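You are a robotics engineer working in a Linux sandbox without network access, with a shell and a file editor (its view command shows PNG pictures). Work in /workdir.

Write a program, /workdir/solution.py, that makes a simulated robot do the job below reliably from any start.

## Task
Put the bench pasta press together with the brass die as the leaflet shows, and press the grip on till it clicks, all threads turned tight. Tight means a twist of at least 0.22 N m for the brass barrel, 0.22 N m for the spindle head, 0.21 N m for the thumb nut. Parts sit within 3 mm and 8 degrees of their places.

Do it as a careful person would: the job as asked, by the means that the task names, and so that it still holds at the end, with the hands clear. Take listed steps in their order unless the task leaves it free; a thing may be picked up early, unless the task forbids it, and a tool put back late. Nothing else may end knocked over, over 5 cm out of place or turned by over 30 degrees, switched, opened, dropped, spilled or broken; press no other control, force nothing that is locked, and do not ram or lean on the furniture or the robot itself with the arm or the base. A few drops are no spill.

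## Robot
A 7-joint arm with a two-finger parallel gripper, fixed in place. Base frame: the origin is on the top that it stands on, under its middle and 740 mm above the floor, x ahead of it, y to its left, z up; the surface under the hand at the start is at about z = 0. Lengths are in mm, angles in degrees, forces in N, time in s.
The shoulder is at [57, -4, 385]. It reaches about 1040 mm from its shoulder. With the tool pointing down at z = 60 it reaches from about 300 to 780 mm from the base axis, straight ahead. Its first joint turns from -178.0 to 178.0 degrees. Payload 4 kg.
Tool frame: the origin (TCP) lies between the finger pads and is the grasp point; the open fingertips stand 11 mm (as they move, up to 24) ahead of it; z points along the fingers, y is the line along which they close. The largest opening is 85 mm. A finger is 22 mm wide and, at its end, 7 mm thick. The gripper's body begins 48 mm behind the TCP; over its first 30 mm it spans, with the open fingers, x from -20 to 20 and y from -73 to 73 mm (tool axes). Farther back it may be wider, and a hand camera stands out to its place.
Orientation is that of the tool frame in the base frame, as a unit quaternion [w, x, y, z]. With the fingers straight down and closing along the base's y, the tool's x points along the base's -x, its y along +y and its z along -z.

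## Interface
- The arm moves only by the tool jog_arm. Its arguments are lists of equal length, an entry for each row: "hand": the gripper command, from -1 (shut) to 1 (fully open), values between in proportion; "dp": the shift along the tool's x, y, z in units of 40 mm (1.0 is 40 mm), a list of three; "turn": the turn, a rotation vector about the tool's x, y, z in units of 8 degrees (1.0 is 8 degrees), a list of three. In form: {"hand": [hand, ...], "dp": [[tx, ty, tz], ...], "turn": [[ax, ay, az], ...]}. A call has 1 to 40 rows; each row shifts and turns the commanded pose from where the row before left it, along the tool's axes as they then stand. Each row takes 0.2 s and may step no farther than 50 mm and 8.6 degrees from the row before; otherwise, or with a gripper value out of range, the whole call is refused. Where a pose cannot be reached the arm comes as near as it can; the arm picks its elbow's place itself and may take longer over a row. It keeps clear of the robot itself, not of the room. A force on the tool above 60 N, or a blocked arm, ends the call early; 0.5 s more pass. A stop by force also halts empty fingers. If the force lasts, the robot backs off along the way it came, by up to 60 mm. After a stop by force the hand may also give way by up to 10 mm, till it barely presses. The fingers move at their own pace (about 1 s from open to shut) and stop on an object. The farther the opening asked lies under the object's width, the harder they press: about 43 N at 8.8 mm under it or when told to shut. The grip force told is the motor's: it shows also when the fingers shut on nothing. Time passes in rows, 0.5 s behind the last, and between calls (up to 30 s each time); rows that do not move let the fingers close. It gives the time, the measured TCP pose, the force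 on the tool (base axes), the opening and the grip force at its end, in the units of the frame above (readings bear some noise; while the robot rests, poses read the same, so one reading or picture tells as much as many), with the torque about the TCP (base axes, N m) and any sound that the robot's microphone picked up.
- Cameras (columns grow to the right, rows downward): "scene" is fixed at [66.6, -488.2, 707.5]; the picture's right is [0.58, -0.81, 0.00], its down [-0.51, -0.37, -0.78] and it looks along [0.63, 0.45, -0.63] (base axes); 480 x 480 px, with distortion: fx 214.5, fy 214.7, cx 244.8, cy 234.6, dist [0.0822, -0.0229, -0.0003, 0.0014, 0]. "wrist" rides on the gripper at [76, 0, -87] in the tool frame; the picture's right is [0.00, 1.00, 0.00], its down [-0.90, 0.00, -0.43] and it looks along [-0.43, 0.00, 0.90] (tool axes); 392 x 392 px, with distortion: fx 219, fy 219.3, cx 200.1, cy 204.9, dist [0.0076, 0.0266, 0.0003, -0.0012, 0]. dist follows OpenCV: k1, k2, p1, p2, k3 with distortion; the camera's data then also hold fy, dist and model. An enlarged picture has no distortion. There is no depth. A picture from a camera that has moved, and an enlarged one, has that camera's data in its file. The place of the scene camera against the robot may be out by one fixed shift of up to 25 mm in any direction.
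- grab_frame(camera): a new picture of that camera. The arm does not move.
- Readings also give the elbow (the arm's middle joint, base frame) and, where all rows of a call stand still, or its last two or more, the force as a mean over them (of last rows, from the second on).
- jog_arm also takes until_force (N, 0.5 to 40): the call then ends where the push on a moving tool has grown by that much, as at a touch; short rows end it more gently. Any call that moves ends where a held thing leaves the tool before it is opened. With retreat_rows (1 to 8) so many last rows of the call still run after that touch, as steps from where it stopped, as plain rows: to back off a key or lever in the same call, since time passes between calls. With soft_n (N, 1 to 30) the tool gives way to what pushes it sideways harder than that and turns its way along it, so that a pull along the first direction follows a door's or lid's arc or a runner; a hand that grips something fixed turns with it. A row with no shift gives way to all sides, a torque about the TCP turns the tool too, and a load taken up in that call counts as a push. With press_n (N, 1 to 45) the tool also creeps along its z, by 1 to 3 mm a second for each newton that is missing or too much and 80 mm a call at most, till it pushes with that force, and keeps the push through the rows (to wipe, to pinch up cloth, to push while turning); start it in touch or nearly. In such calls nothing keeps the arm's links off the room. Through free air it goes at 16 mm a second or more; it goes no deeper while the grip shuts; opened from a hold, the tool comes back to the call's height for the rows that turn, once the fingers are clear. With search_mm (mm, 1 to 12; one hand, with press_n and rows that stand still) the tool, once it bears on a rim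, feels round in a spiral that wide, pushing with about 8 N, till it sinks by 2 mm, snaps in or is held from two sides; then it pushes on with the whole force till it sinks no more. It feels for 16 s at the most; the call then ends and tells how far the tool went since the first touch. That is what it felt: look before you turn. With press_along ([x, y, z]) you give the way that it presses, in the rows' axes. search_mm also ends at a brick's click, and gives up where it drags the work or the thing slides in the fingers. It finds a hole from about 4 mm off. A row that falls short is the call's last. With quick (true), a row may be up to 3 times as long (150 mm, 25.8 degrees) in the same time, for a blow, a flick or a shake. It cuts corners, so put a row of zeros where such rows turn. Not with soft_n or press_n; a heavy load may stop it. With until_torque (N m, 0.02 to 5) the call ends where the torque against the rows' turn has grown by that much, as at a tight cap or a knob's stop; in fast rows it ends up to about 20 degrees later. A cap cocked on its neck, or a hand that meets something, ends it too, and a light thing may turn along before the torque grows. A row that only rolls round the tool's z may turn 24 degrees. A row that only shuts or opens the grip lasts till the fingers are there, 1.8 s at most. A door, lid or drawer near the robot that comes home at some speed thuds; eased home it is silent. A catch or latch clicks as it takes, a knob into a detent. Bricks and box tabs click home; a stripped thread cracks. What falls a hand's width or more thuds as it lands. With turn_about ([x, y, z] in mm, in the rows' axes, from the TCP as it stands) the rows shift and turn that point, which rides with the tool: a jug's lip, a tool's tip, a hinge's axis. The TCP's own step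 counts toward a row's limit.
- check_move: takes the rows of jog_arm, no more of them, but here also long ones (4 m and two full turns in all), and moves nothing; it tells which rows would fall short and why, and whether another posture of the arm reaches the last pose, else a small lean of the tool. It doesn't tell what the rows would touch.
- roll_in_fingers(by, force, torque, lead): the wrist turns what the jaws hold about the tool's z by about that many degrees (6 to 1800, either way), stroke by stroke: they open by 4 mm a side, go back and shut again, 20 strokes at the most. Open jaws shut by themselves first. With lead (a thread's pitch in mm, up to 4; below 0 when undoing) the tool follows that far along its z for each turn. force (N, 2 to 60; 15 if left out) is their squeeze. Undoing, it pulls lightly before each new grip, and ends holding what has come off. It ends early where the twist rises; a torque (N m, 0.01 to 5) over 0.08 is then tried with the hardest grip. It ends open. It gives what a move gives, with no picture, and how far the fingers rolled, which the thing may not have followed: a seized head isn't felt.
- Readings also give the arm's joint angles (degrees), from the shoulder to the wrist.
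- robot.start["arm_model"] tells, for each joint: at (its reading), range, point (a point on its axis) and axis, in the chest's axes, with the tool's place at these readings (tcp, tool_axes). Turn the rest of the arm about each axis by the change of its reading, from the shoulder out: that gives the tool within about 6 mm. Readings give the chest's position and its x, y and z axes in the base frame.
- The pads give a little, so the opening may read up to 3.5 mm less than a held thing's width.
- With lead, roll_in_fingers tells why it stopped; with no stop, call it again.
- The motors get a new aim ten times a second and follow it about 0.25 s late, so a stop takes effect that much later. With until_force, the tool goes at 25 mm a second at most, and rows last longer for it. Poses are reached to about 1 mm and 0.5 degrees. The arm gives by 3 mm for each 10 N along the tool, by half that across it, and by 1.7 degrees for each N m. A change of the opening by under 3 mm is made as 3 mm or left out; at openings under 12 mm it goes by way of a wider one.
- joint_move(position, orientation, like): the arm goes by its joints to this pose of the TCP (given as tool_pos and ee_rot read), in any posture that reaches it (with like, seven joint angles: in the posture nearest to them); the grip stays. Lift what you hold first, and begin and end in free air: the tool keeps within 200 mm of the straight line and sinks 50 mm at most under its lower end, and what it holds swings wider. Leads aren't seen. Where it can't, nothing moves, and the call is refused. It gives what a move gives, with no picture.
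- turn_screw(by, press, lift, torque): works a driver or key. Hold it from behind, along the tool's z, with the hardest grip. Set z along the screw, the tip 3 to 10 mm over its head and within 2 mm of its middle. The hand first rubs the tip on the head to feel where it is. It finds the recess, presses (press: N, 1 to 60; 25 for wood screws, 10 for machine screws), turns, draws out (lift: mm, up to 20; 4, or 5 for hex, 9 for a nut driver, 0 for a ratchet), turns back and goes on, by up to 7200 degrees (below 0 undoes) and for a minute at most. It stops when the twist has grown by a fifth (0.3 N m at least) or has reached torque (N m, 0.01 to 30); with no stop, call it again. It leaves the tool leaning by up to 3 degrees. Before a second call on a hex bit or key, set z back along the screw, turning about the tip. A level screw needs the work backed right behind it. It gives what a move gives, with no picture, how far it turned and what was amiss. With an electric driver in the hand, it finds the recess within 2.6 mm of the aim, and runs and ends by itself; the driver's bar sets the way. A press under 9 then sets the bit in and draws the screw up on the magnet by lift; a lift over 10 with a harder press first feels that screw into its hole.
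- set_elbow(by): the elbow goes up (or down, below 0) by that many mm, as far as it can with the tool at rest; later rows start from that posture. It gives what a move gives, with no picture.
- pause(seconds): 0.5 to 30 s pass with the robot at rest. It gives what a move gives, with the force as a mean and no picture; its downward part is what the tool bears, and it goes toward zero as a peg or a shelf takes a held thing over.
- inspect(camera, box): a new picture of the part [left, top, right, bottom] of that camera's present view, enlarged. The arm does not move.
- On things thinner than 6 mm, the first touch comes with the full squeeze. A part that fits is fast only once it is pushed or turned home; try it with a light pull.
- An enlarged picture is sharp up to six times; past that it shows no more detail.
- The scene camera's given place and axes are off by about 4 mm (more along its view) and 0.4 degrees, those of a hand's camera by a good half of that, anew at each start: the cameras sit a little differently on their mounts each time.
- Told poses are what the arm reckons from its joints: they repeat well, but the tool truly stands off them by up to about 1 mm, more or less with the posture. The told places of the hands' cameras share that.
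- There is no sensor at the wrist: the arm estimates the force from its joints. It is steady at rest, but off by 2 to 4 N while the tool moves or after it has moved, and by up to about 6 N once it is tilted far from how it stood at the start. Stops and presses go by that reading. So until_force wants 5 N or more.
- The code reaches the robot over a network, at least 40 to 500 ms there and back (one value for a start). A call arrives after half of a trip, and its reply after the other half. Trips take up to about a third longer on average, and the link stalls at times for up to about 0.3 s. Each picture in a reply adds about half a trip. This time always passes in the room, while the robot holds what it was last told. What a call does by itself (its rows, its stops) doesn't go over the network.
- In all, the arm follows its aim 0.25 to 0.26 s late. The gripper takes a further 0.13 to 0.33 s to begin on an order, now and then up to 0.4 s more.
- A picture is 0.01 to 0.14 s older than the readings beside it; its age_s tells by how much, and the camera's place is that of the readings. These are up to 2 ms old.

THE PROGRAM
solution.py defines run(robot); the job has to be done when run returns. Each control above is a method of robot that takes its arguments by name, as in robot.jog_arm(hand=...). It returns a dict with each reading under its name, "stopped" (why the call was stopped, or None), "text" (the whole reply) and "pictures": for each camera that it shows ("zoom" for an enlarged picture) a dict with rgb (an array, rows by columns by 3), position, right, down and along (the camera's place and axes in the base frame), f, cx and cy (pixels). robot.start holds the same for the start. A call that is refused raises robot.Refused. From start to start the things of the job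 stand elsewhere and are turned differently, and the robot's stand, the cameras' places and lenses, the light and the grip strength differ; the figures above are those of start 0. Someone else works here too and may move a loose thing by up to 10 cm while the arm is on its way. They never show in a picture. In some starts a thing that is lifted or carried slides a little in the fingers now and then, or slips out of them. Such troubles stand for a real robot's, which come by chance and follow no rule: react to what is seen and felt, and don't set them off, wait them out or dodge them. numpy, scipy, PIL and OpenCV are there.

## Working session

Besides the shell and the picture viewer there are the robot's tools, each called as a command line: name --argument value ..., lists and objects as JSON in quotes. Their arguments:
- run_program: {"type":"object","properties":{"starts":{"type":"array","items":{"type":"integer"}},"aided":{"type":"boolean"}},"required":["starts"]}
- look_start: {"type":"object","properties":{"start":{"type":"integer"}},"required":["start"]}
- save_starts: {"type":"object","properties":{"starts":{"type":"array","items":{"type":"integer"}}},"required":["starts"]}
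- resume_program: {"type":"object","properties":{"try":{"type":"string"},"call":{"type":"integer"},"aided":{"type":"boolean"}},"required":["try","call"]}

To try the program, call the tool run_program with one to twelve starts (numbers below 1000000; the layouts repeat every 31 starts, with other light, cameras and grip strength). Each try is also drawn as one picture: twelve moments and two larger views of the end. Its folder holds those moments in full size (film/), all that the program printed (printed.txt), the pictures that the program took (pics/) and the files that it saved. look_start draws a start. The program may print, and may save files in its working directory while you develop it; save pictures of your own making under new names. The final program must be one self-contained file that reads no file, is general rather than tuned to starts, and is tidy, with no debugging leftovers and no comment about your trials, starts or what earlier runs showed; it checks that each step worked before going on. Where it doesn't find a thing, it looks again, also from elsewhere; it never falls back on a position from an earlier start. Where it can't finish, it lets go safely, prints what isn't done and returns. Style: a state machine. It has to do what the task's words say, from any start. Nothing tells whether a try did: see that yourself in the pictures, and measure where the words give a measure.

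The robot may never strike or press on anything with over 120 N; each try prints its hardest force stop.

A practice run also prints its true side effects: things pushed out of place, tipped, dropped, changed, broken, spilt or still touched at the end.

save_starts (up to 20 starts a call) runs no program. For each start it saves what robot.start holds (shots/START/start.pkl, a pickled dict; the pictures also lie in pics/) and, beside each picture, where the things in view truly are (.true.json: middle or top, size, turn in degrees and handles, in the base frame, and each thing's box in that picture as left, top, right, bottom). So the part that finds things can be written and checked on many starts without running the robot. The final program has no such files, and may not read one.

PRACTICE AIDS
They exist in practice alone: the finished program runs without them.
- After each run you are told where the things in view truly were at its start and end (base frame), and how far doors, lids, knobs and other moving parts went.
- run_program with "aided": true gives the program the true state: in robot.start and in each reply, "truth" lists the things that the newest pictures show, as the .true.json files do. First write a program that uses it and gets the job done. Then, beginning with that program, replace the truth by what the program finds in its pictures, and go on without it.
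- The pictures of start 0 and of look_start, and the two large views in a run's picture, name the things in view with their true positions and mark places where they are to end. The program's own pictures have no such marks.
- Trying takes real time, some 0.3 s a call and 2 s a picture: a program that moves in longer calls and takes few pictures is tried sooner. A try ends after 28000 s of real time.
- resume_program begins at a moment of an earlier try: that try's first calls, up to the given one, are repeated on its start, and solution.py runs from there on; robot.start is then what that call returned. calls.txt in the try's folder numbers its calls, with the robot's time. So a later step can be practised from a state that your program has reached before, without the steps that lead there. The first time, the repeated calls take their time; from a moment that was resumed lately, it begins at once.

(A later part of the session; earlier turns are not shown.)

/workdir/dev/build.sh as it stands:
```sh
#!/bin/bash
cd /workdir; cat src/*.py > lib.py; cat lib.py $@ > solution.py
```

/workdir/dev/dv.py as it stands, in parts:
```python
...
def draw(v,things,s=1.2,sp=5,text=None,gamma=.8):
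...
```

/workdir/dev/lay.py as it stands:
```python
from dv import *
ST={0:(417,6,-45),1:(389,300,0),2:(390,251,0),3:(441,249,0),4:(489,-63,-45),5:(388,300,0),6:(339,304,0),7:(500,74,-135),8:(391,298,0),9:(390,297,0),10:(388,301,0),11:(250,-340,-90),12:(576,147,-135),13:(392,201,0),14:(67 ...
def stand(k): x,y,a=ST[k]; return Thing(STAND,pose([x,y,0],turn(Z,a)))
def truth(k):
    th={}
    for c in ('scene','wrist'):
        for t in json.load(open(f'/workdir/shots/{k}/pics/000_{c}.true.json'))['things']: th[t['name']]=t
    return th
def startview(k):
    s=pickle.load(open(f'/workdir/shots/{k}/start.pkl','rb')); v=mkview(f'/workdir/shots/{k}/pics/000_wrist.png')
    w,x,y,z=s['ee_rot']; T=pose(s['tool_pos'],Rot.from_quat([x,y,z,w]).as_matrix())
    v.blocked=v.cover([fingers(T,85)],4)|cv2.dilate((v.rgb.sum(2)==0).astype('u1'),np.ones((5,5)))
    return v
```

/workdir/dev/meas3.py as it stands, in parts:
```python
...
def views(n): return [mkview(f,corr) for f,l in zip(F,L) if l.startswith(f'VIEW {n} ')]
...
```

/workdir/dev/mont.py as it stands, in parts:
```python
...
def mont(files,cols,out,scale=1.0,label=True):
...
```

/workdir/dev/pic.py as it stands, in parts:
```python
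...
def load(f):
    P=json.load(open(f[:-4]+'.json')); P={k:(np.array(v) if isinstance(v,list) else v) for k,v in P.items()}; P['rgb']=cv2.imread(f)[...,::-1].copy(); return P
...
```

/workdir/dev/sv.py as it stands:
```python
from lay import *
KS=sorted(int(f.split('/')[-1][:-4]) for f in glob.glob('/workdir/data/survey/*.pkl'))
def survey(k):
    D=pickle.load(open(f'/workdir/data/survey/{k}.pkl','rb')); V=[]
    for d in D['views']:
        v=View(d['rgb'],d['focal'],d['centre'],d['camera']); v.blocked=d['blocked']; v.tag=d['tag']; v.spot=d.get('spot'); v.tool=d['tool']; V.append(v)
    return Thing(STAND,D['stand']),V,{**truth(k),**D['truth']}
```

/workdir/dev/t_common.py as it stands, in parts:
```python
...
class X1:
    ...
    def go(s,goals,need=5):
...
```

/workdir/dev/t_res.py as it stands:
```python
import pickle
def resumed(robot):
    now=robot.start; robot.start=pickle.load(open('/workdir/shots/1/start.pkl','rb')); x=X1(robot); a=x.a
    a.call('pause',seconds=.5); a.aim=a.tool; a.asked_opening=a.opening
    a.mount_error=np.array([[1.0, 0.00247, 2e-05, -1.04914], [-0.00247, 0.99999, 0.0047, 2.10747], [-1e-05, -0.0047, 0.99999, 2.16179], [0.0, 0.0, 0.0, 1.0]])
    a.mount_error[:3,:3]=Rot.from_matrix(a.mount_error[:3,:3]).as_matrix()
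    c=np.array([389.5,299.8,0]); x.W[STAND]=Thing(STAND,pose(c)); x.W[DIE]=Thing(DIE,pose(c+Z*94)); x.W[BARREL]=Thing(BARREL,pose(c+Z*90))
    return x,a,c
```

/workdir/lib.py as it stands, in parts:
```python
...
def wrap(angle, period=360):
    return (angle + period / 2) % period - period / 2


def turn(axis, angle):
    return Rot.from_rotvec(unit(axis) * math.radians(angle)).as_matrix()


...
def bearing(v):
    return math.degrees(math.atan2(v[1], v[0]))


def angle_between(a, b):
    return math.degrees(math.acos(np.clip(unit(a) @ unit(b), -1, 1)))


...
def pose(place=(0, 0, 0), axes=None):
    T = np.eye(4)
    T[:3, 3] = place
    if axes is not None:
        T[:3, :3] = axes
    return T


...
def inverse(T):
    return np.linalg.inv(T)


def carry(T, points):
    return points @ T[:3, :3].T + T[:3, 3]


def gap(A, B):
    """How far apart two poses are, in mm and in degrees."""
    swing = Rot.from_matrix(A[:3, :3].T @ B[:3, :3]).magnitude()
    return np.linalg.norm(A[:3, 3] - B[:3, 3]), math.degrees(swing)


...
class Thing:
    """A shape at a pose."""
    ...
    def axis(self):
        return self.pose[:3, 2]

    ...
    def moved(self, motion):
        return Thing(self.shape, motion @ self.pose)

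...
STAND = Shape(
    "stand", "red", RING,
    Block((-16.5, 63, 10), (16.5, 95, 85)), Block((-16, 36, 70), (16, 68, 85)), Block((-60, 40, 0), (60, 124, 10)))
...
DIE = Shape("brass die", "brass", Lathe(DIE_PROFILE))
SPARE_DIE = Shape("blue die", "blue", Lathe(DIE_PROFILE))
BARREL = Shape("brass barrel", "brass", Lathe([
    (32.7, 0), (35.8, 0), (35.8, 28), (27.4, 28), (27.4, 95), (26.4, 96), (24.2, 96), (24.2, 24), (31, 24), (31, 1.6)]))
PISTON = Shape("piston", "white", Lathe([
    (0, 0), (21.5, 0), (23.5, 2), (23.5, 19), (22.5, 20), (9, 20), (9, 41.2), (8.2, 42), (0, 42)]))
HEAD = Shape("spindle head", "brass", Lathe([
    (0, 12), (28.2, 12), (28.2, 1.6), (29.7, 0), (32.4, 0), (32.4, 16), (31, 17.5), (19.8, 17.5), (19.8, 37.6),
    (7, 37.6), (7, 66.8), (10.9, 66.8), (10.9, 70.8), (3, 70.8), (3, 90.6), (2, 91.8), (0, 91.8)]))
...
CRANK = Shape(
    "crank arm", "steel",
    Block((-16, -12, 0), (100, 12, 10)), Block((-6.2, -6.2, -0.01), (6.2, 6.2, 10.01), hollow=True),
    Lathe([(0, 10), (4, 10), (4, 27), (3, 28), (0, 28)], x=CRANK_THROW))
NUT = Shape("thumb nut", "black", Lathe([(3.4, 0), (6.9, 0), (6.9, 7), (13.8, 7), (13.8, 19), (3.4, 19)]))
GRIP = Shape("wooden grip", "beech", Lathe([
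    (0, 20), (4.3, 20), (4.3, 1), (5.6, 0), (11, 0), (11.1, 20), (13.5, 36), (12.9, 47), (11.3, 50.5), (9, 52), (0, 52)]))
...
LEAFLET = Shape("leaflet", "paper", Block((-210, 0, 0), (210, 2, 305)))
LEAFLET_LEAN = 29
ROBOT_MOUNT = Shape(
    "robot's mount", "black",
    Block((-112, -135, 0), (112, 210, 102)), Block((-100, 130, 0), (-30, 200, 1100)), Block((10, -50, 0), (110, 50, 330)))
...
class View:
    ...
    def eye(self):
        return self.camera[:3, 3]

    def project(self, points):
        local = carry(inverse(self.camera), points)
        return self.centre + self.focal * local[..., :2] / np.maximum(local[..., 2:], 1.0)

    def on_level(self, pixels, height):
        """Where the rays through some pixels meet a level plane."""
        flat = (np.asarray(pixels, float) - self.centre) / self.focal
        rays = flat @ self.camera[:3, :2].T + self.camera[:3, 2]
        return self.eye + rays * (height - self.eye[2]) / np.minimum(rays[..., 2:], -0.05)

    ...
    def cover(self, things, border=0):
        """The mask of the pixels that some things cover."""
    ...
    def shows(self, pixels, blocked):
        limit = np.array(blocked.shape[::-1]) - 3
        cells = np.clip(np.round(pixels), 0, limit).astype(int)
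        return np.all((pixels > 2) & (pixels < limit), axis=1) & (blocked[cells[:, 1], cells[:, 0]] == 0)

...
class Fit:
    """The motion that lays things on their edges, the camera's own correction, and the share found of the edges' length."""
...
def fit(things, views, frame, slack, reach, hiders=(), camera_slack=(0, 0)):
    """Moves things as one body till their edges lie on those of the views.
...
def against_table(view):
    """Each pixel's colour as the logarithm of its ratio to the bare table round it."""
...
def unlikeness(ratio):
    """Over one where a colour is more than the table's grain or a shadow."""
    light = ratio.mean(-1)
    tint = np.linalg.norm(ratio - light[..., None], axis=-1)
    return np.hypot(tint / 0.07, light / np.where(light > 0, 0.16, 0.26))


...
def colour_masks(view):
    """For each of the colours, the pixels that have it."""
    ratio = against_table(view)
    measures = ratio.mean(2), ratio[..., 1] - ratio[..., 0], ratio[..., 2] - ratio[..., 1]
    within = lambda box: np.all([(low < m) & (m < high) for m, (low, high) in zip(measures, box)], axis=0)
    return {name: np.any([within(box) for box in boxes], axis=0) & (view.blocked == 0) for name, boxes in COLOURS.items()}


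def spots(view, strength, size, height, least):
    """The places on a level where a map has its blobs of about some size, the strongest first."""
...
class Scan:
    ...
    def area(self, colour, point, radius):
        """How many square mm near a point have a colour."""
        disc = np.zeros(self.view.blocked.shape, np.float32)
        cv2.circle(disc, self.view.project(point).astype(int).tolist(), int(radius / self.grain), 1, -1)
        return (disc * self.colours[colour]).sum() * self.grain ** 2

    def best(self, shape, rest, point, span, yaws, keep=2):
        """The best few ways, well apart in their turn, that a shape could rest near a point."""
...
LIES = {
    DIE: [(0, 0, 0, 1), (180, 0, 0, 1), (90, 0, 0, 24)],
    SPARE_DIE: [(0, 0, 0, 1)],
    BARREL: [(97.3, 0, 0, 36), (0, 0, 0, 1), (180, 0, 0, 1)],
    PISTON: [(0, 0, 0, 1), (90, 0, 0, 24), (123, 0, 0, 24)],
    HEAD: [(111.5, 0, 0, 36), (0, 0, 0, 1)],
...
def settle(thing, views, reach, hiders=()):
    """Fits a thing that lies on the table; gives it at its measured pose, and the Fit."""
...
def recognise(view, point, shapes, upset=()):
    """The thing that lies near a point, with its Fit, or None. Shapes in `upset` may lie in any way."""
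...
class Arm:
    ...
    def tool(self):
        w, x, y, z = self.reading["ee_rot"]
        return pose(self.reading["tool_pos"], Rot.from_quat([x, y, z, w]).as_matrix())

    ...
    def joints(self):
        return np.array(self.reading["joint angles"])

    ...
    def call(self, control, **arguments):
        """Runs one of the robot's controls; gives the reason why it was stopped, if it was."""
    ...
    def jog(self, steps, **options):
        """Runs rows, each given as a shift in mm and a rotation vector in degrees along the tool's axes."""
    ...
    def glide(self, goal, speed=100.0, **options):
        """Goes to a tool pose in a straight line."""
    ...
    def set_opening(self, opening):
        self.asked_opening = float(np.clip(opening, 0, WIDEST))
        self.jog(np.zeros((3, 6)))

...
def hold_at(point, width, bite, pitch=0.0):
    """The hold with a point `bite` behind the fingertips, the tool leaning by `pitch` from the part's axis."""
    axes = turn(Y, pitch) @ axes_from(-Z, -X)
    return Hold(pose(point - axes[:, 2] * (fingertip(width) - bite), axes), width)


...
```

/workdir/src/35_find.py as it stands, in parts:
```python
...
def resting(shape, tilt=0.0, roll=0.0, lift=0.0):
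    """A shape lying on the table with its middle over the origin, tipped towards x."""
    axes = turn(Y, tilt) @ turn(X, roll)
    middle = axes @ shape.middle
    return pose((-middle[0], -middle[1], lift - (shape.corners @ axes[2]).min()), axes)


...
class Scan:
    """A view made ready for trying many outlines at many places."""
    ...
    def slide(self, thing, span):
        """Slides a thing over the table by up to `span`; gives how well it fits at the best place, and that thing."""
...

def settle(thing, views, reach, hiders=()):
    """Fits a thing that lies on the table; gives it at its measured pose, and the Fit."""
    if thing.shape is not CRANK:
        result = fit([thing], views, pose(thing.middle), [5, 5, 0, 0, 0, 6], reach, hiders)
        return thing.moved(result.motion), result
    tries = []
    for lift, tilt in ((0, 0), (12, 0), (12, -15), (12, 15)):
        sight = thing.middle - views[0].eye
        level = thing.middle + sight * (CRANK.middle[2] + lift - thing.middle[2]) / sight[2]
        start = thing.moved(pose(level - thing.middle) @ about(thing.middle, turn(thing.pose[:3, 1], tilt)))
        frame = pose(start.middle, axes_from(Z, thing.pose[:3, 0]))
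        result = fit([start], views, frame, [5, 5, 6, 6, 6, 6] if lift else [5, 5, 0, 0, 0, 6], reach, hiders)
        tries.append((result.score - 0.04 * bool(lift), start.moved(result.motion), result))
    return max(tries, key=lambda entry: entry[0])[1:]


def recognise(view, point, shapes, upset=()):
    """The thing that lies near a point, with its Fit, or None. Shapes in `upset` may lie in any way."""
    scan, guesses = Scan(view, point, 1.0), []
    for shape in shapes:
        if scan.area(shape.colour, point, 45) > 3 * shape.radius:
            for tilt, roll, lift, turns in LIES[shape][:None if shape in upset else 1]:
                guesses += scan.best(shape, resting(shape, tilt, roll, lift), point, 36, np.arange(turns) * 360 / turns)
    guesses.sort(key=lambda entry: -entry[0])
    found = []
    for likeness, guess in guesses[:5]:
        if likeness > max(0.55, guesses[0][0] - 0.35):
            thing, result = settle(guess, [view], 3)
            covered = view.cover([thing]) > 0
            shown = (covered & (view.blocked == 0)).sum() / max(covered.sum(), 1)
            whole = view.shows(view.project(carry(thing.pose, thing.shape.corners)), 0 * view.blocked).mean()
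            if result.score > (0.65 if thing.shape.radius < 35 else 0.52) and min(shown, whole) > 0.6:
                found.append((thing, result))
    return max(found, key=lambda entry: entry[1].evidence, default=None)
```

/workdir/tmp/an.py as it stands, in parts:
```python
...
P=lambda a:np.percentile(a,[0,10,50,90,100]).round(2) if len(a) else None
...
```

```bash
cd /workdir; tail -1 runs/025_start1/calls.txt
cat > dev/t_m8.py <<'E'
def run(robot):
    x,a,c=resumed(robot); del x.W[PISTON]; t=x.W[HEAD]=Thing(HEAD,pose([389.7,299.9,174])); yaw=-37.8
    k=x.W[CRANK]=Thing(CRANK,pose(t.place+Z*70.3,turn(Z,yaw))); n=x.W[NUT]=Thing(NUT,pose(t.place+Z*80.3))
    g=x.W[GRIP]=Thing(GRIP,pose(carry(k.pose,X*88+Z*10)))
    a.set_opening(44)
    G=pose(n.place,turn(Z,bearing(c)+180+70))@hold_at(Z*15,27.6,6).tool
    x.go([pose(Z*60)@G]); a.glide(G,until_force=10)
    def show(tag):
        T={t['name']:t for t in robot.grab_frame(camera='scene')['truth']+robot.grab_frame(camera='wrist')['truth']}
        print(tag,[T[n]['yaw'] if n in T else None for n in ('brass barrel','spindle head','crank arm','thumb nut')],a.reading.get('fingers rolled'),a.reading.get('strokes'),a.reading.get('heard'),(a.reading['stopped'] or '')[:40],round(a.reading['t']),a.joints[6])
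        return T
    print(show('start')['thumb nut'])
    for tq in (.25,.35,.45,.6,.8,1.0,1.3):
        a.call('roll_in_fingers',by=170,force=20,torque=tq,lead=1); show(tq)
        if a.reading.get('heard'): break
E
dev/build.sh dev/t_common.py dev/t_res.py dev/t_m8.py; python -c "import solution"
```

```text
215 683.6 s inspect
```

resume_program --try "025_start1" --call 215 --aided true

```text
start 1: the program ran to its end; ended at 808 s after 27 calls; force stops 0; side effects: none; picture: runs/026_start1/film.png
truly, at the start (base frame, mm): brass die middle [282.0, 270.0, 9.0], turned -134.0 degrees; piston middle [148.0, 403.0, 21.0], turned -80.0 degrees; crank arm middle [541.0, 183.0, 14.0], turned -12.0 degrees; brass barrel middle [354.0, 92.0, 33.0], turned -157.0 degrees; spindle head middle [495.0, 321.0, 19.0], turned 27.0 degrees; thumb nut middle [641.0, 144.0, 10.0], turned -93.0 degrees; wooden grip middle [750.0, 199.0, 13.0], turned 145.0 degrees; leaflet middle [370.0, 574.0, 133.0], turned -4.0 degrees; blue die middle [120.0, 210.0, 9.0], turned 0.0 degrees
truly, at the end (base frame, mm): crank arm middle [423.0, 274.0, 258.0], turned -38.0 degrees; brass barrel middle [390.0, 300.0, 138.0], turned -47.0 degrees; spindle head middle [390.0, 300.0, 220.0], turned -37.0 degrees; thumb nut middle [390.0, 300.0, 264.0], turned -138.0 degrees; wooden grip middle [460.0, 246.0, 280.0], turned -75.0 degrees; leaflet middle [370.0, 574.0, 133.0], turned -4.0 degrees; crank rest middle [608.0, 217.0, 6.0], turned 8.0 degrees; blue die middle [120.0, 210.0, 9.0], turned 0.0 degrees
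start [-47.0, -36.0, -37.0, -113.0] None None None  692 65.4
{'name': 'thumb nut', 'centre': [390.0, 300.0, 264.0], 'size': [28.0, 28.0, 19.0], 'yaw': -113.0, 'tilt': 0, 'foot_top_z': [254.0, 273.0]}
0.25 [-47.0, -37.0, -38.0, -117.0] 1.0 2 None the twist at the wrist rose to the torqu 704 63.7
0.35 [-47.0, -37.0, -38.0, -122.0] 1.0 2 None the twist at the wrist rose to the torqu 716 60.3
0.45 [-47.0, -37.0, -38.0, -122.0] 1.0 2 None the twist at the wrist rose to the torqu 729 56.2
0.6 [-47.0, -37.0, -38.0, -126.0] 170.0 2 None  740 -102.4
0.8 [-47.0, -37.0, -38.0, -131.0] 101.0 4 None it turns too hard, or the strokes slip,  769 -93.9
1.0 [-47.0, -37.0, -38.0, -135.0] 170.0 3 None  790 -141.6
1.3 [-47.0, -37.0, -38.0, -138.0] 170.0 2 None  808 -175.2
```

```bash
cd /workdir; grep roll_in runs/024_start1/calls.txt | tr '\n' ';'
cat > dev/t_m9.py <<'E'
def run(robot):
    x,a,c=resumed(robot)
    def show(tag):
        T={t['name']:t for t in robot.grab_frame(camera='wrist')['truth']}
        print(tag,[T[n]['yaw'] if n in T else None for n in ('brass barrel','spindle head','thumb nut')],a.reading['torque'][2],round(bearing(a.tool[:3,0]),1))
    def step(d): a.jog([[0,0,0,0,0,d],[0]*6,[0]*6])
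    for i in range(2): step(3); show('free')
    a.set_opening(0); show('shut')
    for i in range(9): step(2); show('cw')
    for i in range(9): step(-2); show('ccw')
E
dev/build.sh dev/t_common.py dev/t_res.py dev/t_m9.py; python -c "import solution"
```

```text
56 117.8 s roll_in_fingers;58 188.6 s roll_in_fingers;111 333.5 s roll_in_fingers;129 377.4 s roll_in_fingers;176 513.5 s roll_in_fingers;179 576.4 s roll_in_fingers;181 630.8 s roll_in_fingers;
```

resume_program --try "024_start1" --call 181 --aided true

```text
start 1: the program ran to its end; ended at 659 s after 43 calls; force stops 0; side effects: bp nut is still touched; picture: runs/027_start1/film.png
truly, at the start (base frame, mm): brass die middle [282.0, 270.0, 9.0], turned -134.0 degrees; piston middle [148.0, 403.0, 21.0], turned -80.0 degrees; crank arm middle [541.0, 183.0, 14.0], turned -12.0 degrees; brass barrel middle [354.0, 92.0, 33.0], turned -157.0 degrees; spindle head middle [495.0, 321.0, 19.0], turned 27.0 degrees; thumb nut middle [641.0, 144.0, 10.0], turned -93.0 degrees; wooden grip middle [750.0, 199.0, 13.0], turned 145.0 degrees; leaflet middle [370.0, 574.0, 133.0], turned -4.0 degrees; blue die middle [120.0, 210.0, 9.0], turned 0.0 degrees
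truly, at the end (base frame, mm): crank arm middle [424.0, 275.0, 258.0], turned -37.0 degrees; brass barrel middle [390.0, 300.0, 138.0], turned -47.0 degrees; spindle head middle [390.0, 300.0, 220.0], turned -36.0 degrees; thumb nut middle [390.0, 300.0, 264.0], turned -99.0 degrees; wooden grip middle [750.0, 199.0, 13.0], turned 145.0 degrees; leaflet middle [370.0, 574.0, 133.0], turned -4.0 degrees; crank rest middle [608.0, 217.0, 6.0], turned 8.0 degrees; blue die middle [120.0, 210.0, 9.0], turned 0.0 degrees
free [-47.0, -37.0, -114.0] -0.13 -17.8
free [-47.0, -37.0, -114.0] -0.15 -20.9
shut [-47.0, -37.0, -114.0] -0.14 -20.9
cw [-47.0, -37.0, -114.0] 0.08 -22.5
cw [-47.0, -37.0, -115.0] 0.1 -24.2
cw [-47.0, -37.0, -115.0] 0.11 -26.2
cw [-47.0, -37.0, -115.0] 0.11 -28.4
cw [-47.0, -37.0, -116.0] 0.08 -30.4
cw [-47.0, -37.0, -116.0] 0.02 -32.5
cw [-47.0, -37.0, -116.0] 0.09 -34.6
cw [-47.0, -37.0, -116.0] -0.14 -36.6
cw [-47.0, -37.0, -116.0] 0.09 -38.7
ccw [-47.0, -36.0, -114.0] -0.29 -37.1
ccw [-47.0, -36.0, -113.0] -0.25 -35.3
ccw [-47.0, -36.0, -111.0] -0.19 -33.2
ccw [-47.0, -36.0, -109.0] -0.14 -31.3
ccw [-47.0, -36.0, -107.0] -0.21 -29.2
ccw [-47.0, -36.0, -105.0] -0.1 -27.1
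ccw [-47.0, -36.0, -103.0] -0.14 -25.1
ccw [-47.0, -36.0, -101.0] -0.14 -23.3
ccw [-47.0, -36.0, -99.0] -0.15 -21.0
```

```bash
cd /workdir
rm -rf runs/010* runs/011* runs/012* runs/013*; cat tmp/rec.py tmp/an.py tmp/lf.py; cat > tmp/sp.py <<'E'
import sys; sys.path.insert(0,'/workdir/dev')
from sv import *
NAMES=['brass die','piston','crank arm','brass barrel','spindle head','thumb nut','wooden grip','blue die']
def fixtures(st,T):
    t=T['leaflet']; R=turn(Z,t['yaw'])@turn(X,-LEAFLET_LEAN)
    return [st,Thing(ROBOT_MOUNT,np.eye(4)),Thing(LEAFLET,pose(np.array(t['centre'])-R@LEAFLET.middle,R))]
if __name__=='__main__':
  for mode in ('odd','col'):
    miss=[];false=[];n=[]
    for k in KS:
        st,V,T=survey(k); best={m:[] for m in NAMES if m in T}; f=0
        for v in [v for v in V if v.tag=='over']:
            v.blocked=v.blocked|v.cover(fixtures(st,T),3)
            if mode=='odd': m=np.clip((unlikeness(against_table(v))-1)/1.2,0,1)*(v.blocked==0)
            else: c=colour_masks(v); m=np.any([c[x] for x in ('blue','brass','white','steel','black','beech')],axis=0)
            S=[p for p in spots(v,m,26,15,.08) for u in [carry(inverse(st.pose),p)] if abs(u[0])<540 and -390<u[1]<400]
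            for i,p in enumerate(S):
                d={m:np.linalg.norm(p[:2]-T[m]['centre'][:2]) for m in best}
                for m in best:
                    if d[m]<(50 if m in('crank arm','brass barrel','spindle head') else 25): best[m].append(i)
                f+=min(d.values())>65
        miss+=[(k,m) for m in best if not best[m]]; false.append(int(f)); n+=[(k,m,min(b)) for m,b in best.items() if b and min(b)>9]
    print(mode,miss,false,n)
E
python tmp/sp.py
```

```text
import sys; sys.path.insert(0,'dev')
from sv import *
out=[]
for k in map(int,sys.argv[3:]):
    st,V,T=survey(k)
    for n,v in enumerate(V):
        if v.tag!='spot': continue
        t0=time.time(); v.blocked=v.blocked|v.cover([st],2)
        r=recognise(v,v.spot,list(LIES),list(LIES) if sys.argv[2]=='u' else ())
        o=dict(k=k,n=n,near=min((np.linalg.norm(v.spot[:2]-t['centre'][:2]),q) for q,t in T.items()),time=time.time()-t0,name=None)
        if r:
            t,f=r; name=t.shape.name; tt=T.get(name)
            o.update(name=name,f=f.score,e=f.evidence,pose=t.pose,d=np.linalg.norm(t.middle-tt['centre']) if tt else -1,tilt=angle_between(t.axis,Z),ttilt=tt and tt['tilt'],dyaw=tt and wrap(bearing(t.pose[:3,0])-tt['yaw']))
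        out.append(o)
pickle.dump(out,open(sys.argv[1],'wb'))
import sys; sys.path.insert(0,'dev')
from sv import *
O=pickle.load(open('tmp/r1.pkl','rb'))+pickle.load(open('tmp/r2.pkl','rb'))
P=lambda a:np.percentile(a,[0,10,50,90,100]).round(2) if len(a) else None
print('time',P([o['time'] for o in O]))
for name in sorted({o['name'] for o in O if o['name']}):
    a=[o for o in O if o['name']==name]; ok=lambda o:o['d']<4 and (o['d']<0 or abs(o['tilt']-o['ttilt'])<6)
    g=[o for o in a if ok(o)]; print(name,len(g),'f',P([o['f'] for o in g]),'d',P([o['d'] for o in g]),'layouts missed',[k for k in KS if not any(o['k']==k for o in g)])
    for o in a:
        if not ok(o) or name=='crank arm' and abs(o['dyaw'])>5: print('    BAD',o['k'],o['n'],'f %.2f e %.0f d %.1f tilt %.0f/%s dyaw %.0f'%(o['f'],o['e'],o['d'],o['tilt'],o['ttilt'],o['dyaw']),o['near'][1],round(o['near'][0]))
print('unrecognised',[(o['k'],o['n'],o['near'][1],round(o['near'][0])) for o in O if not o['name'] and o['near'][0]<30 and o['near'][1]!='leaflet'])
import sys; sys.path.insert(0,'dev')
from sv import *
ims=[]
for k in KS:
    st,V,T=survey(k); O=[v for v in V if v.tag=='over']
    v=max(O,key=lambda v:v.camera[:3,2]@st.pose[:3,1]); t0=time.time()
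    r=against_table(v); pale=np.clip((r[...,2]-.5)/.4,0,1)
    p=carry(st.pose,np.array([0,255,133])); sc=Scan(v,p,4,pale); yaw=bearing(st.pose[:3,0])
    rest=resting(LEAFLET,0,-LEAFLET_LEAN)
    for span in (170,50):
        (c,t),=sc.best(LEAFLET,rest,p,span,yaw+np.arange(-28,29,4),1); p=t.middle
    f=fit([t],O,pose(t.middle),[20,20,0,0,0,5],12,hiders=[st]); t=t.moved(f.motion)
    f2=fit([t],O,pose(t.middle,t.pose[:3,:3]),[20,20,5,5,0,5],8,hiders=[st]); print(round(f2.score,2),round(angle_between(t.moved(f2.motion).axis,Z),1),t.moved(f2.motion).place[2].round(1),end=" | ")
    tl=T.get('leaflet',dict(centre=0,yaw=0)); print(k,round(c,2),round(f.score,2),t.middle-tl['centre'],wrap(bearing(t.pose[:3,0])-tl['yaw']).__round__(1),round(time.time()-t0,1))
    ims.append(draw(v,[t,st],1,text=str(k)))
mont(ims,6,'tmp/m.png',.75)Traceback (most recent call last):
  File "/workdir/tmp/sp.py", line 13, in <module>
    v.blocked=v.blocked|v.cover(fixtures(st,T),3)
                                ~~~~~~~~^^^^^^
  File "/workdir/tmp/sp.py", line 5, in fixtures
    t=T['leaflet']; R=turn(Z,t['yaw'])@turn(X,-LEAFLET_LEAN)
      ~^^^^^^^^^^^
KeyError: 'leaflet'
```

```bash
cd /workdir; cat >> src/35_find.py <<'E'
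def likely_stands(view):
    """The places in a view that could be the red stand."""
    return spots(view, colour_masks(view)["red"], 70, 50, 0.08)[:3]


def recognise_stand(view, point):
    """The stand if it is near a point, or None."""
    scan = Scan(view, point, 2.2)
    (_, stand), = scan.best(STAND, resting(STAND), point, 50, range(0, 360, 10), 1)
    likeness, stand = scan.slide(stand, 10)
    result = fit([stand], [view], pose(stand.middle), [8, 8, 0, 0, 0, 8], 5)
    return stand.moved(result.motion) if likeness > 0.6 and result.score > 0.5 else None


def recognise_leaflet(views, stand):
    """The leaflet that is propped up behind the stand."""
    view = max(views, key=lambda view: view.camera[:3, 2] @ stand.pose[:3, 1])
    point = carry(stand.pose, 255 * Y + 133 * Z)
    scan, yaws = Scan(view, point, 4), bearing(stand.pose[:3, 0]) + np.arange(-28, 29, 4)
    for span in (170, 50):
        (_, leaflet), = scan.best(LEAFLET, resting(LEAFLET, 0, -LEAFLET_LEAN), point, span, yaws, 1)
        point = leaflet.middle
    return leaflet.moved(fit([leaflet], views, pose(point), [20, 20, 0, 0, 0, 5], 12, [stand]).motion)


E
dev/build.sh; cat > tmp/lf.py <<'E'
import sys; sys.path.insert(0,'/workdir/dev')
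from sv import *
L={}; out=[]
for k in KS:
    st,V,T=survey(k); t=L[k]=recognise_leaflet([v for v in V if v.tag=='over'],st); tl=T.get('leaflet')
    r=[]
    for v in V:
        if v.tag=='start': r.append([int(np.linalg.norm((p-st.middle)[:2])) for p in likely_stands(v)])
        if v.tag=='startzoom':
            p=v.on_level(np.array([196,196]),50); sc=Scan(v,p,2.2); (_,s),=sc.best(STAND,resting(STAND),p,50,range(0,360,10),1); l,_=sc.slide(s,10); s=recognise_stand(v,p); r.append((round(l,2),s and int(gap(s.pose,st.pose)[0])))
    print(k,tl and int(np.linalg.norm(t.middle-tl['centre'])),tl and int(wrap(bearing(t.pose[:3,0])-tl['yaw'])),r)
pickle.dump({k:t.pose for k,t in L.items()},open('/workdir/data/leaflets.pkl','wb'))
E
python tmp/lf.py; python - <<'E'
s=open('/workdir/tmp/sp.py').read()
s=s.replace('''def fixtures(st,T):
    t=T['leaflet']; R=turn(Z,t['yaw'])@turn(X,-LEAFLET_LEAN)
    return [st,Thing(ROBOT_MOUNT,np.eye(4)),Thing(LEAFLET,pose(np.array(t['centre'])-R@LEAFLET.middle,R))]''','''LF=pickle.load(open('/workdir/data/leaflets.pkl','rb'))
def fixtures(st,k): return [st,Thing(ROBOT_MOUNT,np.eye(4)),Thing(LEAFLET,LF[k])]''').replace("fixtures(st,T)","fixtures(st,k)")
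open('/workdir/tmp/sp.py','w').write(s)
E
python tmp/sp.py
```

```text
0 21 0 [[28], (0.89, 0)]
1 20 0 [[47, 402], (0.93, 5)]
2 20 0 [[36], (0.93, 0)]
3 20 0 [[33, 212, 244], (0.85, 1)]
4 21 0 [[30], (0.88, 1)]
5 21 0 [[46, 363], (0.89, 2)]
6 21 0 [[49, 372], (0.89, 4)]
7 None None [[10], (0.6, None)]
8 None None [[27, 224], (0.78, 3)]
9 24 0 [[37], (0.85, 2)]
10 None None [[56], (0.2, None)]
11 21 0 [[49, 405], (0.48, None)]
15 None None [[], [], [], (0.53, None), [31], (0.17, None)]
18 None None [[41], (0.65, 2)]
19 21 0 [[44, 194], (0.71, 4)]
20 20 0 [[56, 216], (0.25, None)]
26 None None [[], (0.04, None), [], [26], (0.81, 9)]
odd [] [8, 4, 1, 11, 2, 1, 1, 0, 7, 4, 4, 10, 4, 5, 5, 13, 2] []
col [] [4, 0, 0, 2, 0, 0, 0, 1, 3, 3, 3, 3, 3, 3, 3, 0, 0] []
```

```bash
cd /workdir; cat > tmp/st.py <<'E'
import sys; sys.path.insert(0,'/workdir/dev')
from sv import *
ims=[]
for k in KS:
    st,V,T=survey(k); r=[]
    for v in V:
        if v.tag=='start': P=likely_stands(v)
        if v.tag=='startzoom' and len(P):
            p=P[0]; sc=Scan(v,p,2.2); (_,s),=sc.best(STAND,resting(STAND),p,50,range(0,360,10),1); l,t=sc.slide(s,10); s=recognise_stand(v,p); r.append((round(l,2),s and int(gap(s.pose,st.pose)[0])))
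            if s is None or l<.7:
                im=draw(v,[t],1,text=str(k)); im[...,0][colour_masks(v)['red']]=255; ims.append(im)
    print(k,r,end='; ')
mont(ims,4,'/workdir/tmp/m.png',.8)
E
python tmp/st.py
```

```text
0 [(0.87, 0)]; 1 [(0.91, 5)]; 2 [(0.93, 0)]; 3 [(0.87, 1)]; 4 [(0.92, 1)]; 5 [(0.88, 2)]; 6 [(0.86, 4)]; 7 [(0.77, 4)]; 8 [(0.98, 3)]; 9 [(0.86, 2)]; 10 [(0.81, 4)]; 11 [(0.8, 0)]; 15 [(0.69, 2)]; 18 [(0.66, 2)]; 19 [(0.9, 4)]; 20 [(0.7, 2)]; 26 [(0.77, 9)]; 
```

View /workdir/tmp/m.png

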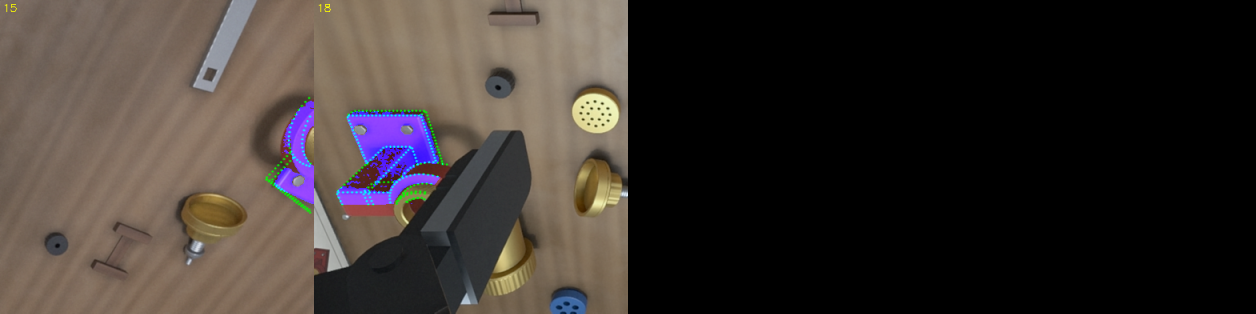

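```bash
cd /workdir; cat > tmp/rec.py <<'E'
import sys; sys.path[:0]=['/workdir/dev','/workdir/tmp']
from sp import *
out=[]
for k in KS[int(sys.argv[3])::2]:
    st,V,T=survey(k)
    for n,v in enumerate(V):
        if v.tag!='spot': continue
        t0=time.time(); v.blocked=v.blocked|v.cover(fixtures(st,k),4)
        if not v.shows(v.project(v.spot[None]),v.blocked)[0]: continue
        r=recognise(v,v.spot,list(LIES),list(LIES) if sys.argv[2]=='u' else ())
        o=dict(k=k,n=n,near=min((np.linalg.norm(v.spot[:2]-t['centre'][:2]),q) for q,t in T.items()),time=time.time()-t0,name=None)
        if r:
            t,f=r; name=t.shape.name; tt=T.get(name)
            o.update(name=name,f=f.score,e=f.evidence,pose=t.pose,d=np.linalg.norm(t.middle-tt['centre']) if tt else -1,tilt=angle_between(t.axis,Z),ttilt=tt and tt['tilt'],dyaw=tt and wrap(bearing(t.pose[:3,0])-tt['yaw']))
        out.append(o)
pickle.dump(out,open(sys.argv[1],'wb'))
E
export OMP_NUM_THREADS=1; time (python tmp/rec.py tmp/r1.pkl n 0 & python tmp/rec.py tmp/r2.pkl n 1; wait); python tmp/an.py
```

```text
time [0.09 0.17 0.41 0.6  0.76]
blue die 23 f [0.69 0.71 0.75 0.79 0.8 ] d [-1.   -1.   -1.    2.47  2.9 ] layouts missed [2, 6, 10, 19, 20, 26]
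brass barrel 71 f [0.54 0.6  0.68 0.75 0.8 ] d [0.22 0.4  1.68 3.04 4.  ] layouts missed []
brass die 38 f [0.66 0.68 0.75 0.88 0.9 ] d [0.19 0.81 1.38 2.76 3.08] layouts missed []
crank arm 41 f [0.68 0.78 0.88 0.93 0.95] d [0.22 0.62 1.2  2.31 2.92] layouts missed [4, 9, 26]
    BAD 2 26 f 0.87 e 217 d 13.0 tilt 0/0 dyaw -0 crank arm 35
    BAD 2 37 f 0.89 e 306 d 4.2 tilt 1/0 dyaw -0 crank arm 8
    BAD 2 38 f 0.89 e 289 d 4.3 tilt 1/0 dyaw -0 crank arm 38
    BAD 4 12 f 0.80 e 225 d 6.1 tilt 12/0 dyaw 1 crank arm 31
    BAD 4 14 f 0.78 e 144 d 3.2 tilt 10/0 dyaw -1 crank arm 44
    BAD 4 27 f 0.87 e 297 d 4.4 tilt 10/0 dyaw 1 crank arm 34
    BAD 6 34 f 0.69 e 136 d 4.5 tilt 4/0 dyaw -178 crank arm 30
    BAD 10 26 f 0.68 e 169 d 1.4 tilt 0/0 dyaw -179 crank arm 38
    BAD 10 38 f 0.58 e 59 d 16.9 tilt 10/0 dyaw 175 crank arm 42
    BAD 15 32 f 0.82 e 264 d 13.0 tilt 8/0 dyaw 1 crank arm 31
    BAD 15 40 f 0.78 e 205 d 20.9 tilt 13/0 dyaw -2 crank arm 32
    BAD 15 42 f 0.76 e 206 d 20.9 tilt 17/0 dyaw 4 crank arm 34
    BAD 26 17 f 0.79 e 155 d 20.0 tilt 8/0 dyaw 0 crank arm 43
    BAD 26 29 f 0.85 e 212 d 23.0 tilt 6/0 dyaw 1 crank arm 41
    BAD 26 32 f 0.78 e 233 d 22.1 tilt 7/0 dyaw -1 crank arm 28
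    BAD 26 40 f 0.78 e 234 d 27.6 tilt 7/0 dyaw -1 crank arm 12
    BAD 1 13 f 0.80 e 204 d 8.6 tilt 6/0 dyaw 0 crank arm 14
    BAD 3 30 f 0.70 e 157 d 0.2 tilt 0/0 dyaw -180 crank arm 35
    BAD 3 40 f 0.79 e 171 d 0.4 tilt 0/0 dyaw -180 crank arm 38
    BAD 5 26 f 0.64 e 124 d 11.5 tilt 13/0 dyaw -174 crank arm 32
    BAD 5 33 f 0.86 e 185 d 18.9 tilt 6/0 dyaw -1 crank arm 6
    BAD 7 27 f 0.68 e 150 d 1.1 tilt 0/0 dyaw 180 crank arm 34
    BAD 9 14 f 0.81 e 248 d 4.6 tilt 12/14 dyaw -0 crank arm 18
    BAD 9 27 f 0.73 e 205 d 4.1 tilt 7/14 dyaw -0 crank rest 20
    BAD 9 37 f 0.83 e 264 d 4.8 tilt 12/14 dyaw -1 crank arm 21
    BAD 9 38 f 0.82 e 260 d 4.4 tilt 12/14 dyaw -1 crank arm 31
    BAD 18 18 f 0.86 e 300 d 6.7 tilt 7/0 dyaw -1 crank arm 20
    BAD 20 26 f 0.85 e 208 d 10.1 tilt 10/0 dyaw -1 crank arm 30
    BAD 20 27 f 0.86 e 213 d 6.7 tilt 9/0 dyaw -1 crank arm 29
crank rest 1 f [0.81 0.81 0.81 0.81 0.81] d [2.29 2.29 2.29 2.29 2.29] layouts missed [0, 1, 2, 3, 4, 5, 6, 7, 8, 9, 10, 11, 18, 19, 20, 26]
piston 45 f [0.65 0.7  0.76 0.8  0.83] d [0.34 0.78 1.3  2.55 3.81] layouts missed []
spindle head 46 f [0.53 0.58 0.64 0.74 0.8 ] d [0.43 0.65 1.98 2.49 2.91] layouts missed []
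thumb nut 32 f [0.77 0.81 0.88 0.94 0.96] d [0.51 0.66 1.4  2.71 3.12] layouts missed []
wooden grip 34 f [0.67 0.76 0.91 0.99 1.  ] d [0.25 0.64 1.8  3.17 3.64] layouts missed []
unrecognised [(0, 9, 'brass die', 1), (0, 23, 'brass die', 2), (2, 8, 'brass die', 2), (2, 10, 'blue die', 17), (2, 40, 'blue die', 20), (6, 16, 'blue die', 28), (8, 10, 'brass die', 2), (15, 31, 'wooden grip', 10), (26, 11, 'brass die', 2), (1, 9, 'blue die', 9), (3, 8, 'brass die', 2), (5, 10, 'blue die', 12), (11, 35, 'brass barrel', 27), (18, 9, 'brass die', 2), (18, 35, 'piston', 14), (20, 33, 'brass die', 5)]
real	1m23.935s
user	2m35.543s
sys	0m0.868s
```

```bash
cd /workdir; cat > tmp/un.py <<'E'
import sys; sys.path[:0]=['/workdir/dev','/workdir/tmp']
from sp import *
ims=[]
for k,n,sh in [(0,9,DIE),(0,23,DIE),(2,8,DIE),(8,10,DIE),(26,11,DIE),(3,8,DIE),(18,9,DIE),(20,33,DIE),(2,10,SPARE_DIE),(1,9,SPARE_DIE),(5,10,SPARE_DIE),(15,31,GRIP)]:
    st,V,T=survey(k); v=V[n]; v.blocked=v.blocked|v.cover(fixtures(st,k),4); sc=Scan(v,v.spot,1.0)
    ti,ro,li,tu=LIES[sh][0]
    l,g=sc.best(sh,resting(sh,ti,ro,li),v.spot,36,np.arange(tu)*360/tu)[0]; t,r=settle(g,[v],3)
    im=draw(v,[t],1,text='%d a%.0f l%.2f f%.2f'%(k,sc.area(sh.colour,v.spot,45),l,r.score)); im[...,2][v.blocked>0]=200; ims.append(im)
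mont(ims,4,'/workdir/tmp/m.png',.8)
E
python tmp/un.py
```

```text
(no output)
```

View /workdir/tmp/m.png

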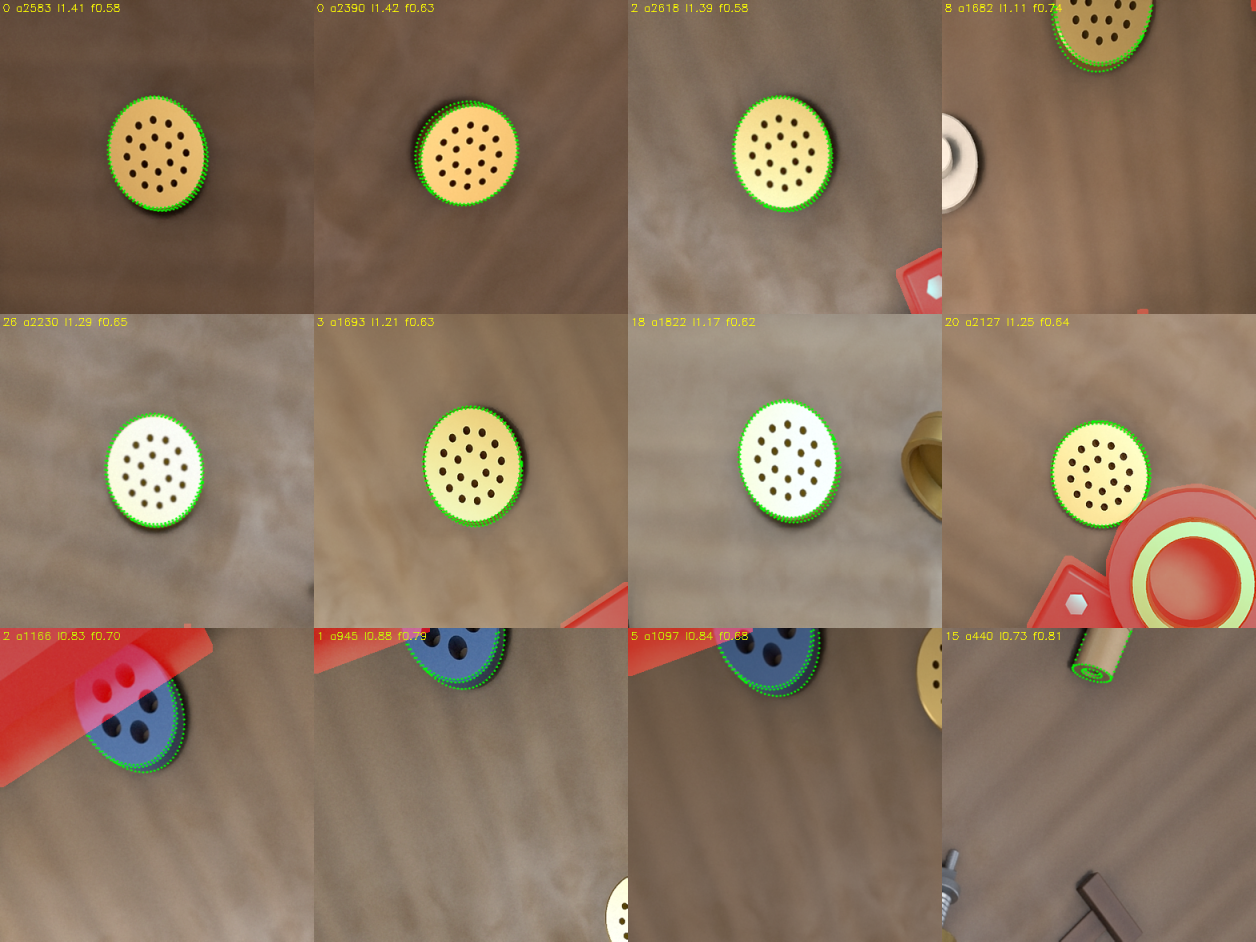

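```bash
cd /workdir; python - <<'E'
s=open('src/35_find.py').read()
i=s.index("def settle("); j=s.index("def likely_stands")
s=s[:i]+'''def settle(thing, views, reach, hiders=()):
    """Fits a thing that lies on the table; gives it at its measured pose, and the Fit.

    A crank with its pin up may also lie on its rest or lean on it, and either way round.
    """
    starts = [(thing, [5, 5, 0, 0, 0, 6], 0.0)]
    if thing.shape is CRANK and thing.axis[2] > 0.8:
        starts, pixel = [], views[0].project(thing.middle)
        for yaw in bearing(thing.pose[:3, 0]) + np.array([0, 180]):
            for tilt, lift, give in ((0, 0, 0), (0, 12, 0), (18, 0, 1), (-18, 0, 1)):
                lie = pose(axes=turn(Z, yaw)) @ resting(CRANK, tilt, 0, lift)
                point = views[0].on_level(pixel, carry(lie, CRANK.middle)[2]) * [1, 1, 0]
                starts.append((Thing(CRANK, pose(point) @ lie), [5, 5, give, 2 * give, 2 * give, 6], 0.03 * give + lift / 1000))
    tries = []
    for start, slack, doubt in starts:
        result = fit([start], views, pose(start.middle), slack, reach, hiders)
        tries.append((result.score - doubt, start.moved(result.motion), result))
    return max(tries, key=lambda entry: entry[0])[1:]


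def share_shown(view, thing):
    """How much of a thing a view takes in."""
    covered = view.cover([thing]) > 0
    unblocked = (covered & (view.blocked == 0)).sum() / max(covered.sum(), 1)
    return unblocked * view.shows(view.project(carry(thing.pose, thing.shape.corners)), 0 * view.blocked).mean()


def recognise(view, point, shapes, upset=()):
    """The thing that lies near a point, with its Fit, or None. Shapes in `upset` may lie in any way."""
    scan, guesses = Scan(view, point, 1.0), []
    for shape in shapes:
        if scan.area(shape.colour, point, 45) > 3 * shape.radius:
            for tilt, roll, lift, turns in LIES[shape][:None if shape in upset else 1]:
                guesses += scan.best(shape, resting(shape, tilt, roll, lift), point, 36, np.arange(turns) * 360 / turns)
    guesses.sort(key=lambda entry: -entry[0])
    found = []
    for likeness, guess in guesses[:5]:
        if likeness > max(0.55, guesses[0][0] - 0.35):
            thing, result = settle(guess, [view], 3)
            if STATS is not None: STATS.append((thing,likeness,result.score,result.evidence,share_shown(view,thing)))
            if result.score + 0.35 * likeness > 0.85 and share_shown(view, thing) > 0.4:
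                found.append((thing, result))
    return max(found, key=lambda entry: entry[1].evidence, default=None)


STATS=None
'''+s[j:]
open('src/35_find.py','w').write(s)
s=open('tmp/rec.py').read()
s=s.replace("        r=recognise","        import lib; lib.STATS=[]\n        r=recognise").replace("        out.append(o)","        o['all']=[(t.shape.name,np.linalg.norm(t.middle-T[t.shape.name]['centre']) if t.shape.name in T else -1,angle_between(t.axis,Z),*x) for t,*x in lib.STATS]; out.append(o)")
open('tmp/rec.py','w').write(s)
s=open('tmp/an.py').read()
s+='''
A=[(o['k'],o['n'],*a) for o in O for a in o['all'] if a[-1]>.4]
for name in sorted({a[2] for a in A}):
    print(name,'true merit',P([a[6]+.35*a[5] for a in A if a[2]==name and a[3]<4 and a[-1]>.9]),'false',sorted([(round(a[6]+.35*a[5],2),a[0],a[1]) for a in A if a[2]==name and a[3]>25])[-3:])
'''
open('tmp/an.py','w').write(s)
E
dev/build.sh; export OMP_NUM_THREADS=1; time (python tmp/rec.py tmp/r1.pkl n 0 & python tmp/rec.py tmp/r2.pkl n 1; wait); python tmp/an.py
```

```text
time [0.09 0.16 0.4  0.57 0.83]
blue die 32 f [0.66 0.69 0.75 0.79 0.81] d [-1.   -1.   -1.    2.51  2.9 ] layouts missed [6, 20, 26]
brass barrel 71 f [0.54 0.6  0.68 0.75 0.8 ] d [0.22 0.4  1.68 3.04 4.  ] layouts missed []
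brass die 46 f [0.58 0.64 0.74 0.88 0.9 ] d [0.14 0.48 1.29 2.6  3.08] layouts missed []
crank arm 55 f [0.67 0.73 0.87 0.93 0.95] d [0.54 0.79 1.42 2.35 2.92] layouts missed [9]
    BAD 4 14 f 0.62 e 109 d 17.5 tilt 21/0 dyaw -3 crank arm 44
    BAD 15 42 f 0.75 e 205 d 18.6 tilt 17/0 dyaw 4 crank arm 34
    BAD 5 33 f 0.78 e 159 d 20.0 tilt 14/0 dyaw -5 crank arm 6
    BAD 9 27 f 0.66 e 159 d 10.0 tilt 0/14 dyaw -0 crank rest 20
    BAD 9 37 f 0.65 e 156 d 9.8 tilt 16/14 dyaw -179 crank arm 21
    BAD 9 38 f 0.68 e 174 d 8.8 tilt 15/14 dyaw 1 crank arm 31
crank rest 2 f [0.72 0.73 0.77 0.8  0.81] d [2.29 2.33 2.52 2.7  2.74] layouts missed [0, 1, 2, 3, 4, 5, 6, 7, 8, 10, 11, 18, 19, 20, 26]
piston 45 f [0.65 0.7  0.76 0.8  0.83] d [0.34 0.78 1.3  2.55 3.81] layouts missed []
spindle head 44 f [0.56 0.59 0.64 0.74 0.8 ] d [0.43 0.78 1.98 2.49 2.91] layouts missed []
thumb nut 32 f [0.77 0.81 0.88 0.94 0.96] d [0.51 0.66 1.4  2.71 3.12] layouts missed []
wooden grip 34 f [0.67 0.76 0.91 0.99 1.  ] d [0.25 0.64 1.8  3.17 3.64] layouts missed []
    BAD 15 31 f 0.63 e 17 d 5.0 tilt 86/86 dyaw 2 wooden grip 10
unrecognised [(6, 16, 'blue die', 28), (6, 34, 'crank arm', 30), (3, 27, 'spindle head', 30), (9, 35, 'spindle head', 28), (11, 35, 'brass barrel', 27), (18, 35, 'piston', 14)]
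blue die true merit [1.16 1.18 1.22 1.25 1.26] false []
brass barrel true merit [0.41 0.52 0.99 1.1  1.15] false [(0.49, 10, 11), (0.54, 9, 36), (0.57, 8, 35)]
brass die true merit [1.03 1.09 1.21 1.35 1.37] false [(0.81, 20, 24), (0.82, 26, 26), (0.84, 11, 28)]
crank arm true merit [1.02 1.08 1.2  1.29 1.35] false [(0.77, 3, 10), (0.8, 19, 11), (0.8, 19, 11)]
crank rest true merit [0.98 0.98 1.03 1.08 1.08] false []
piston true merit [1.04 1.09 1.18 1.22 1.25] false [(0.56, 18, 24), (0.57, 26, 11), (0.65, 18, 9)]
spindle head true merit [0.83 0.9  0.96 1.1  1.2 ] false [(0.61, 8, 26), (0.66, 8, 24), (0.71, 2, 35)]
thumb nut true merit [1.12 1.18 1.25 1.34 1.37] false [(0.5, 26, 17), (0.52, 10, 14), (0.62, 9, 14)]
wooden grip true merit [0.65 0.71 1.11 1.33 1.41] false [(0.78, 19, 37), (0.83, 3, 38), (0.86, 26, 39)]
real	1m22.244s
user	2m32.308s
sys	0m0.730s
```

```bash
cd /workdir; python - <<'E'
s=open('src/35_find.py').read()
s=s.replace("            if STATS is not None: STATS.append((thing,likeness,result.score,result.evidence,share_shown(view,thing)))\n","").replace("STATS=None\n","")
s=s.replace('''            if result.score + 0.35 * likeness > 0.85 and share_shown(view, thing) > 0.4:''','''            needed = 0.8 if thing.shape in (BARREL, HEAD) else 0.94
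            if result.score + 0.35 * likeness > needed and share_shown(view, thing) > 0.4:''')
open('src/35_find.py','w').write(s)
import sys; sys.path.insert(0,'dev')
from sv import *
for k in range(31):
    T=survey(k)[2] if k in KS else truth(k); c=T.get('crank arm'); r=T.get('crank rest')
    if c and c['centre'][2]>15: print(k,c['centre'],c['tilt'],c['yaw'],c.get('foot_top_z'),r and (np.array(r['centre'])-c['centre'],r['yaw']))
E
```

```text
2 [643.0, 146.0, 26.0] 0 145.0 [12.0, 40.0] (array([-10.,  20., -20.]), -31.0)
9 [647.0, 315.0, 23.0] 14 172.0 [0.0, 45.0] (array([-44., -16., -17.]), -38.0)
27 [474.0, 187.0, 26.0] 0 -146.0 [12.0, 40.0] (array([ -7., -21., -20.]), 8.0)
29 [417.0, 19.0, 21.0] 22 -109.0 [4.0, 39.0] (array([ -9.,   0., -15.]), 162.0)
```

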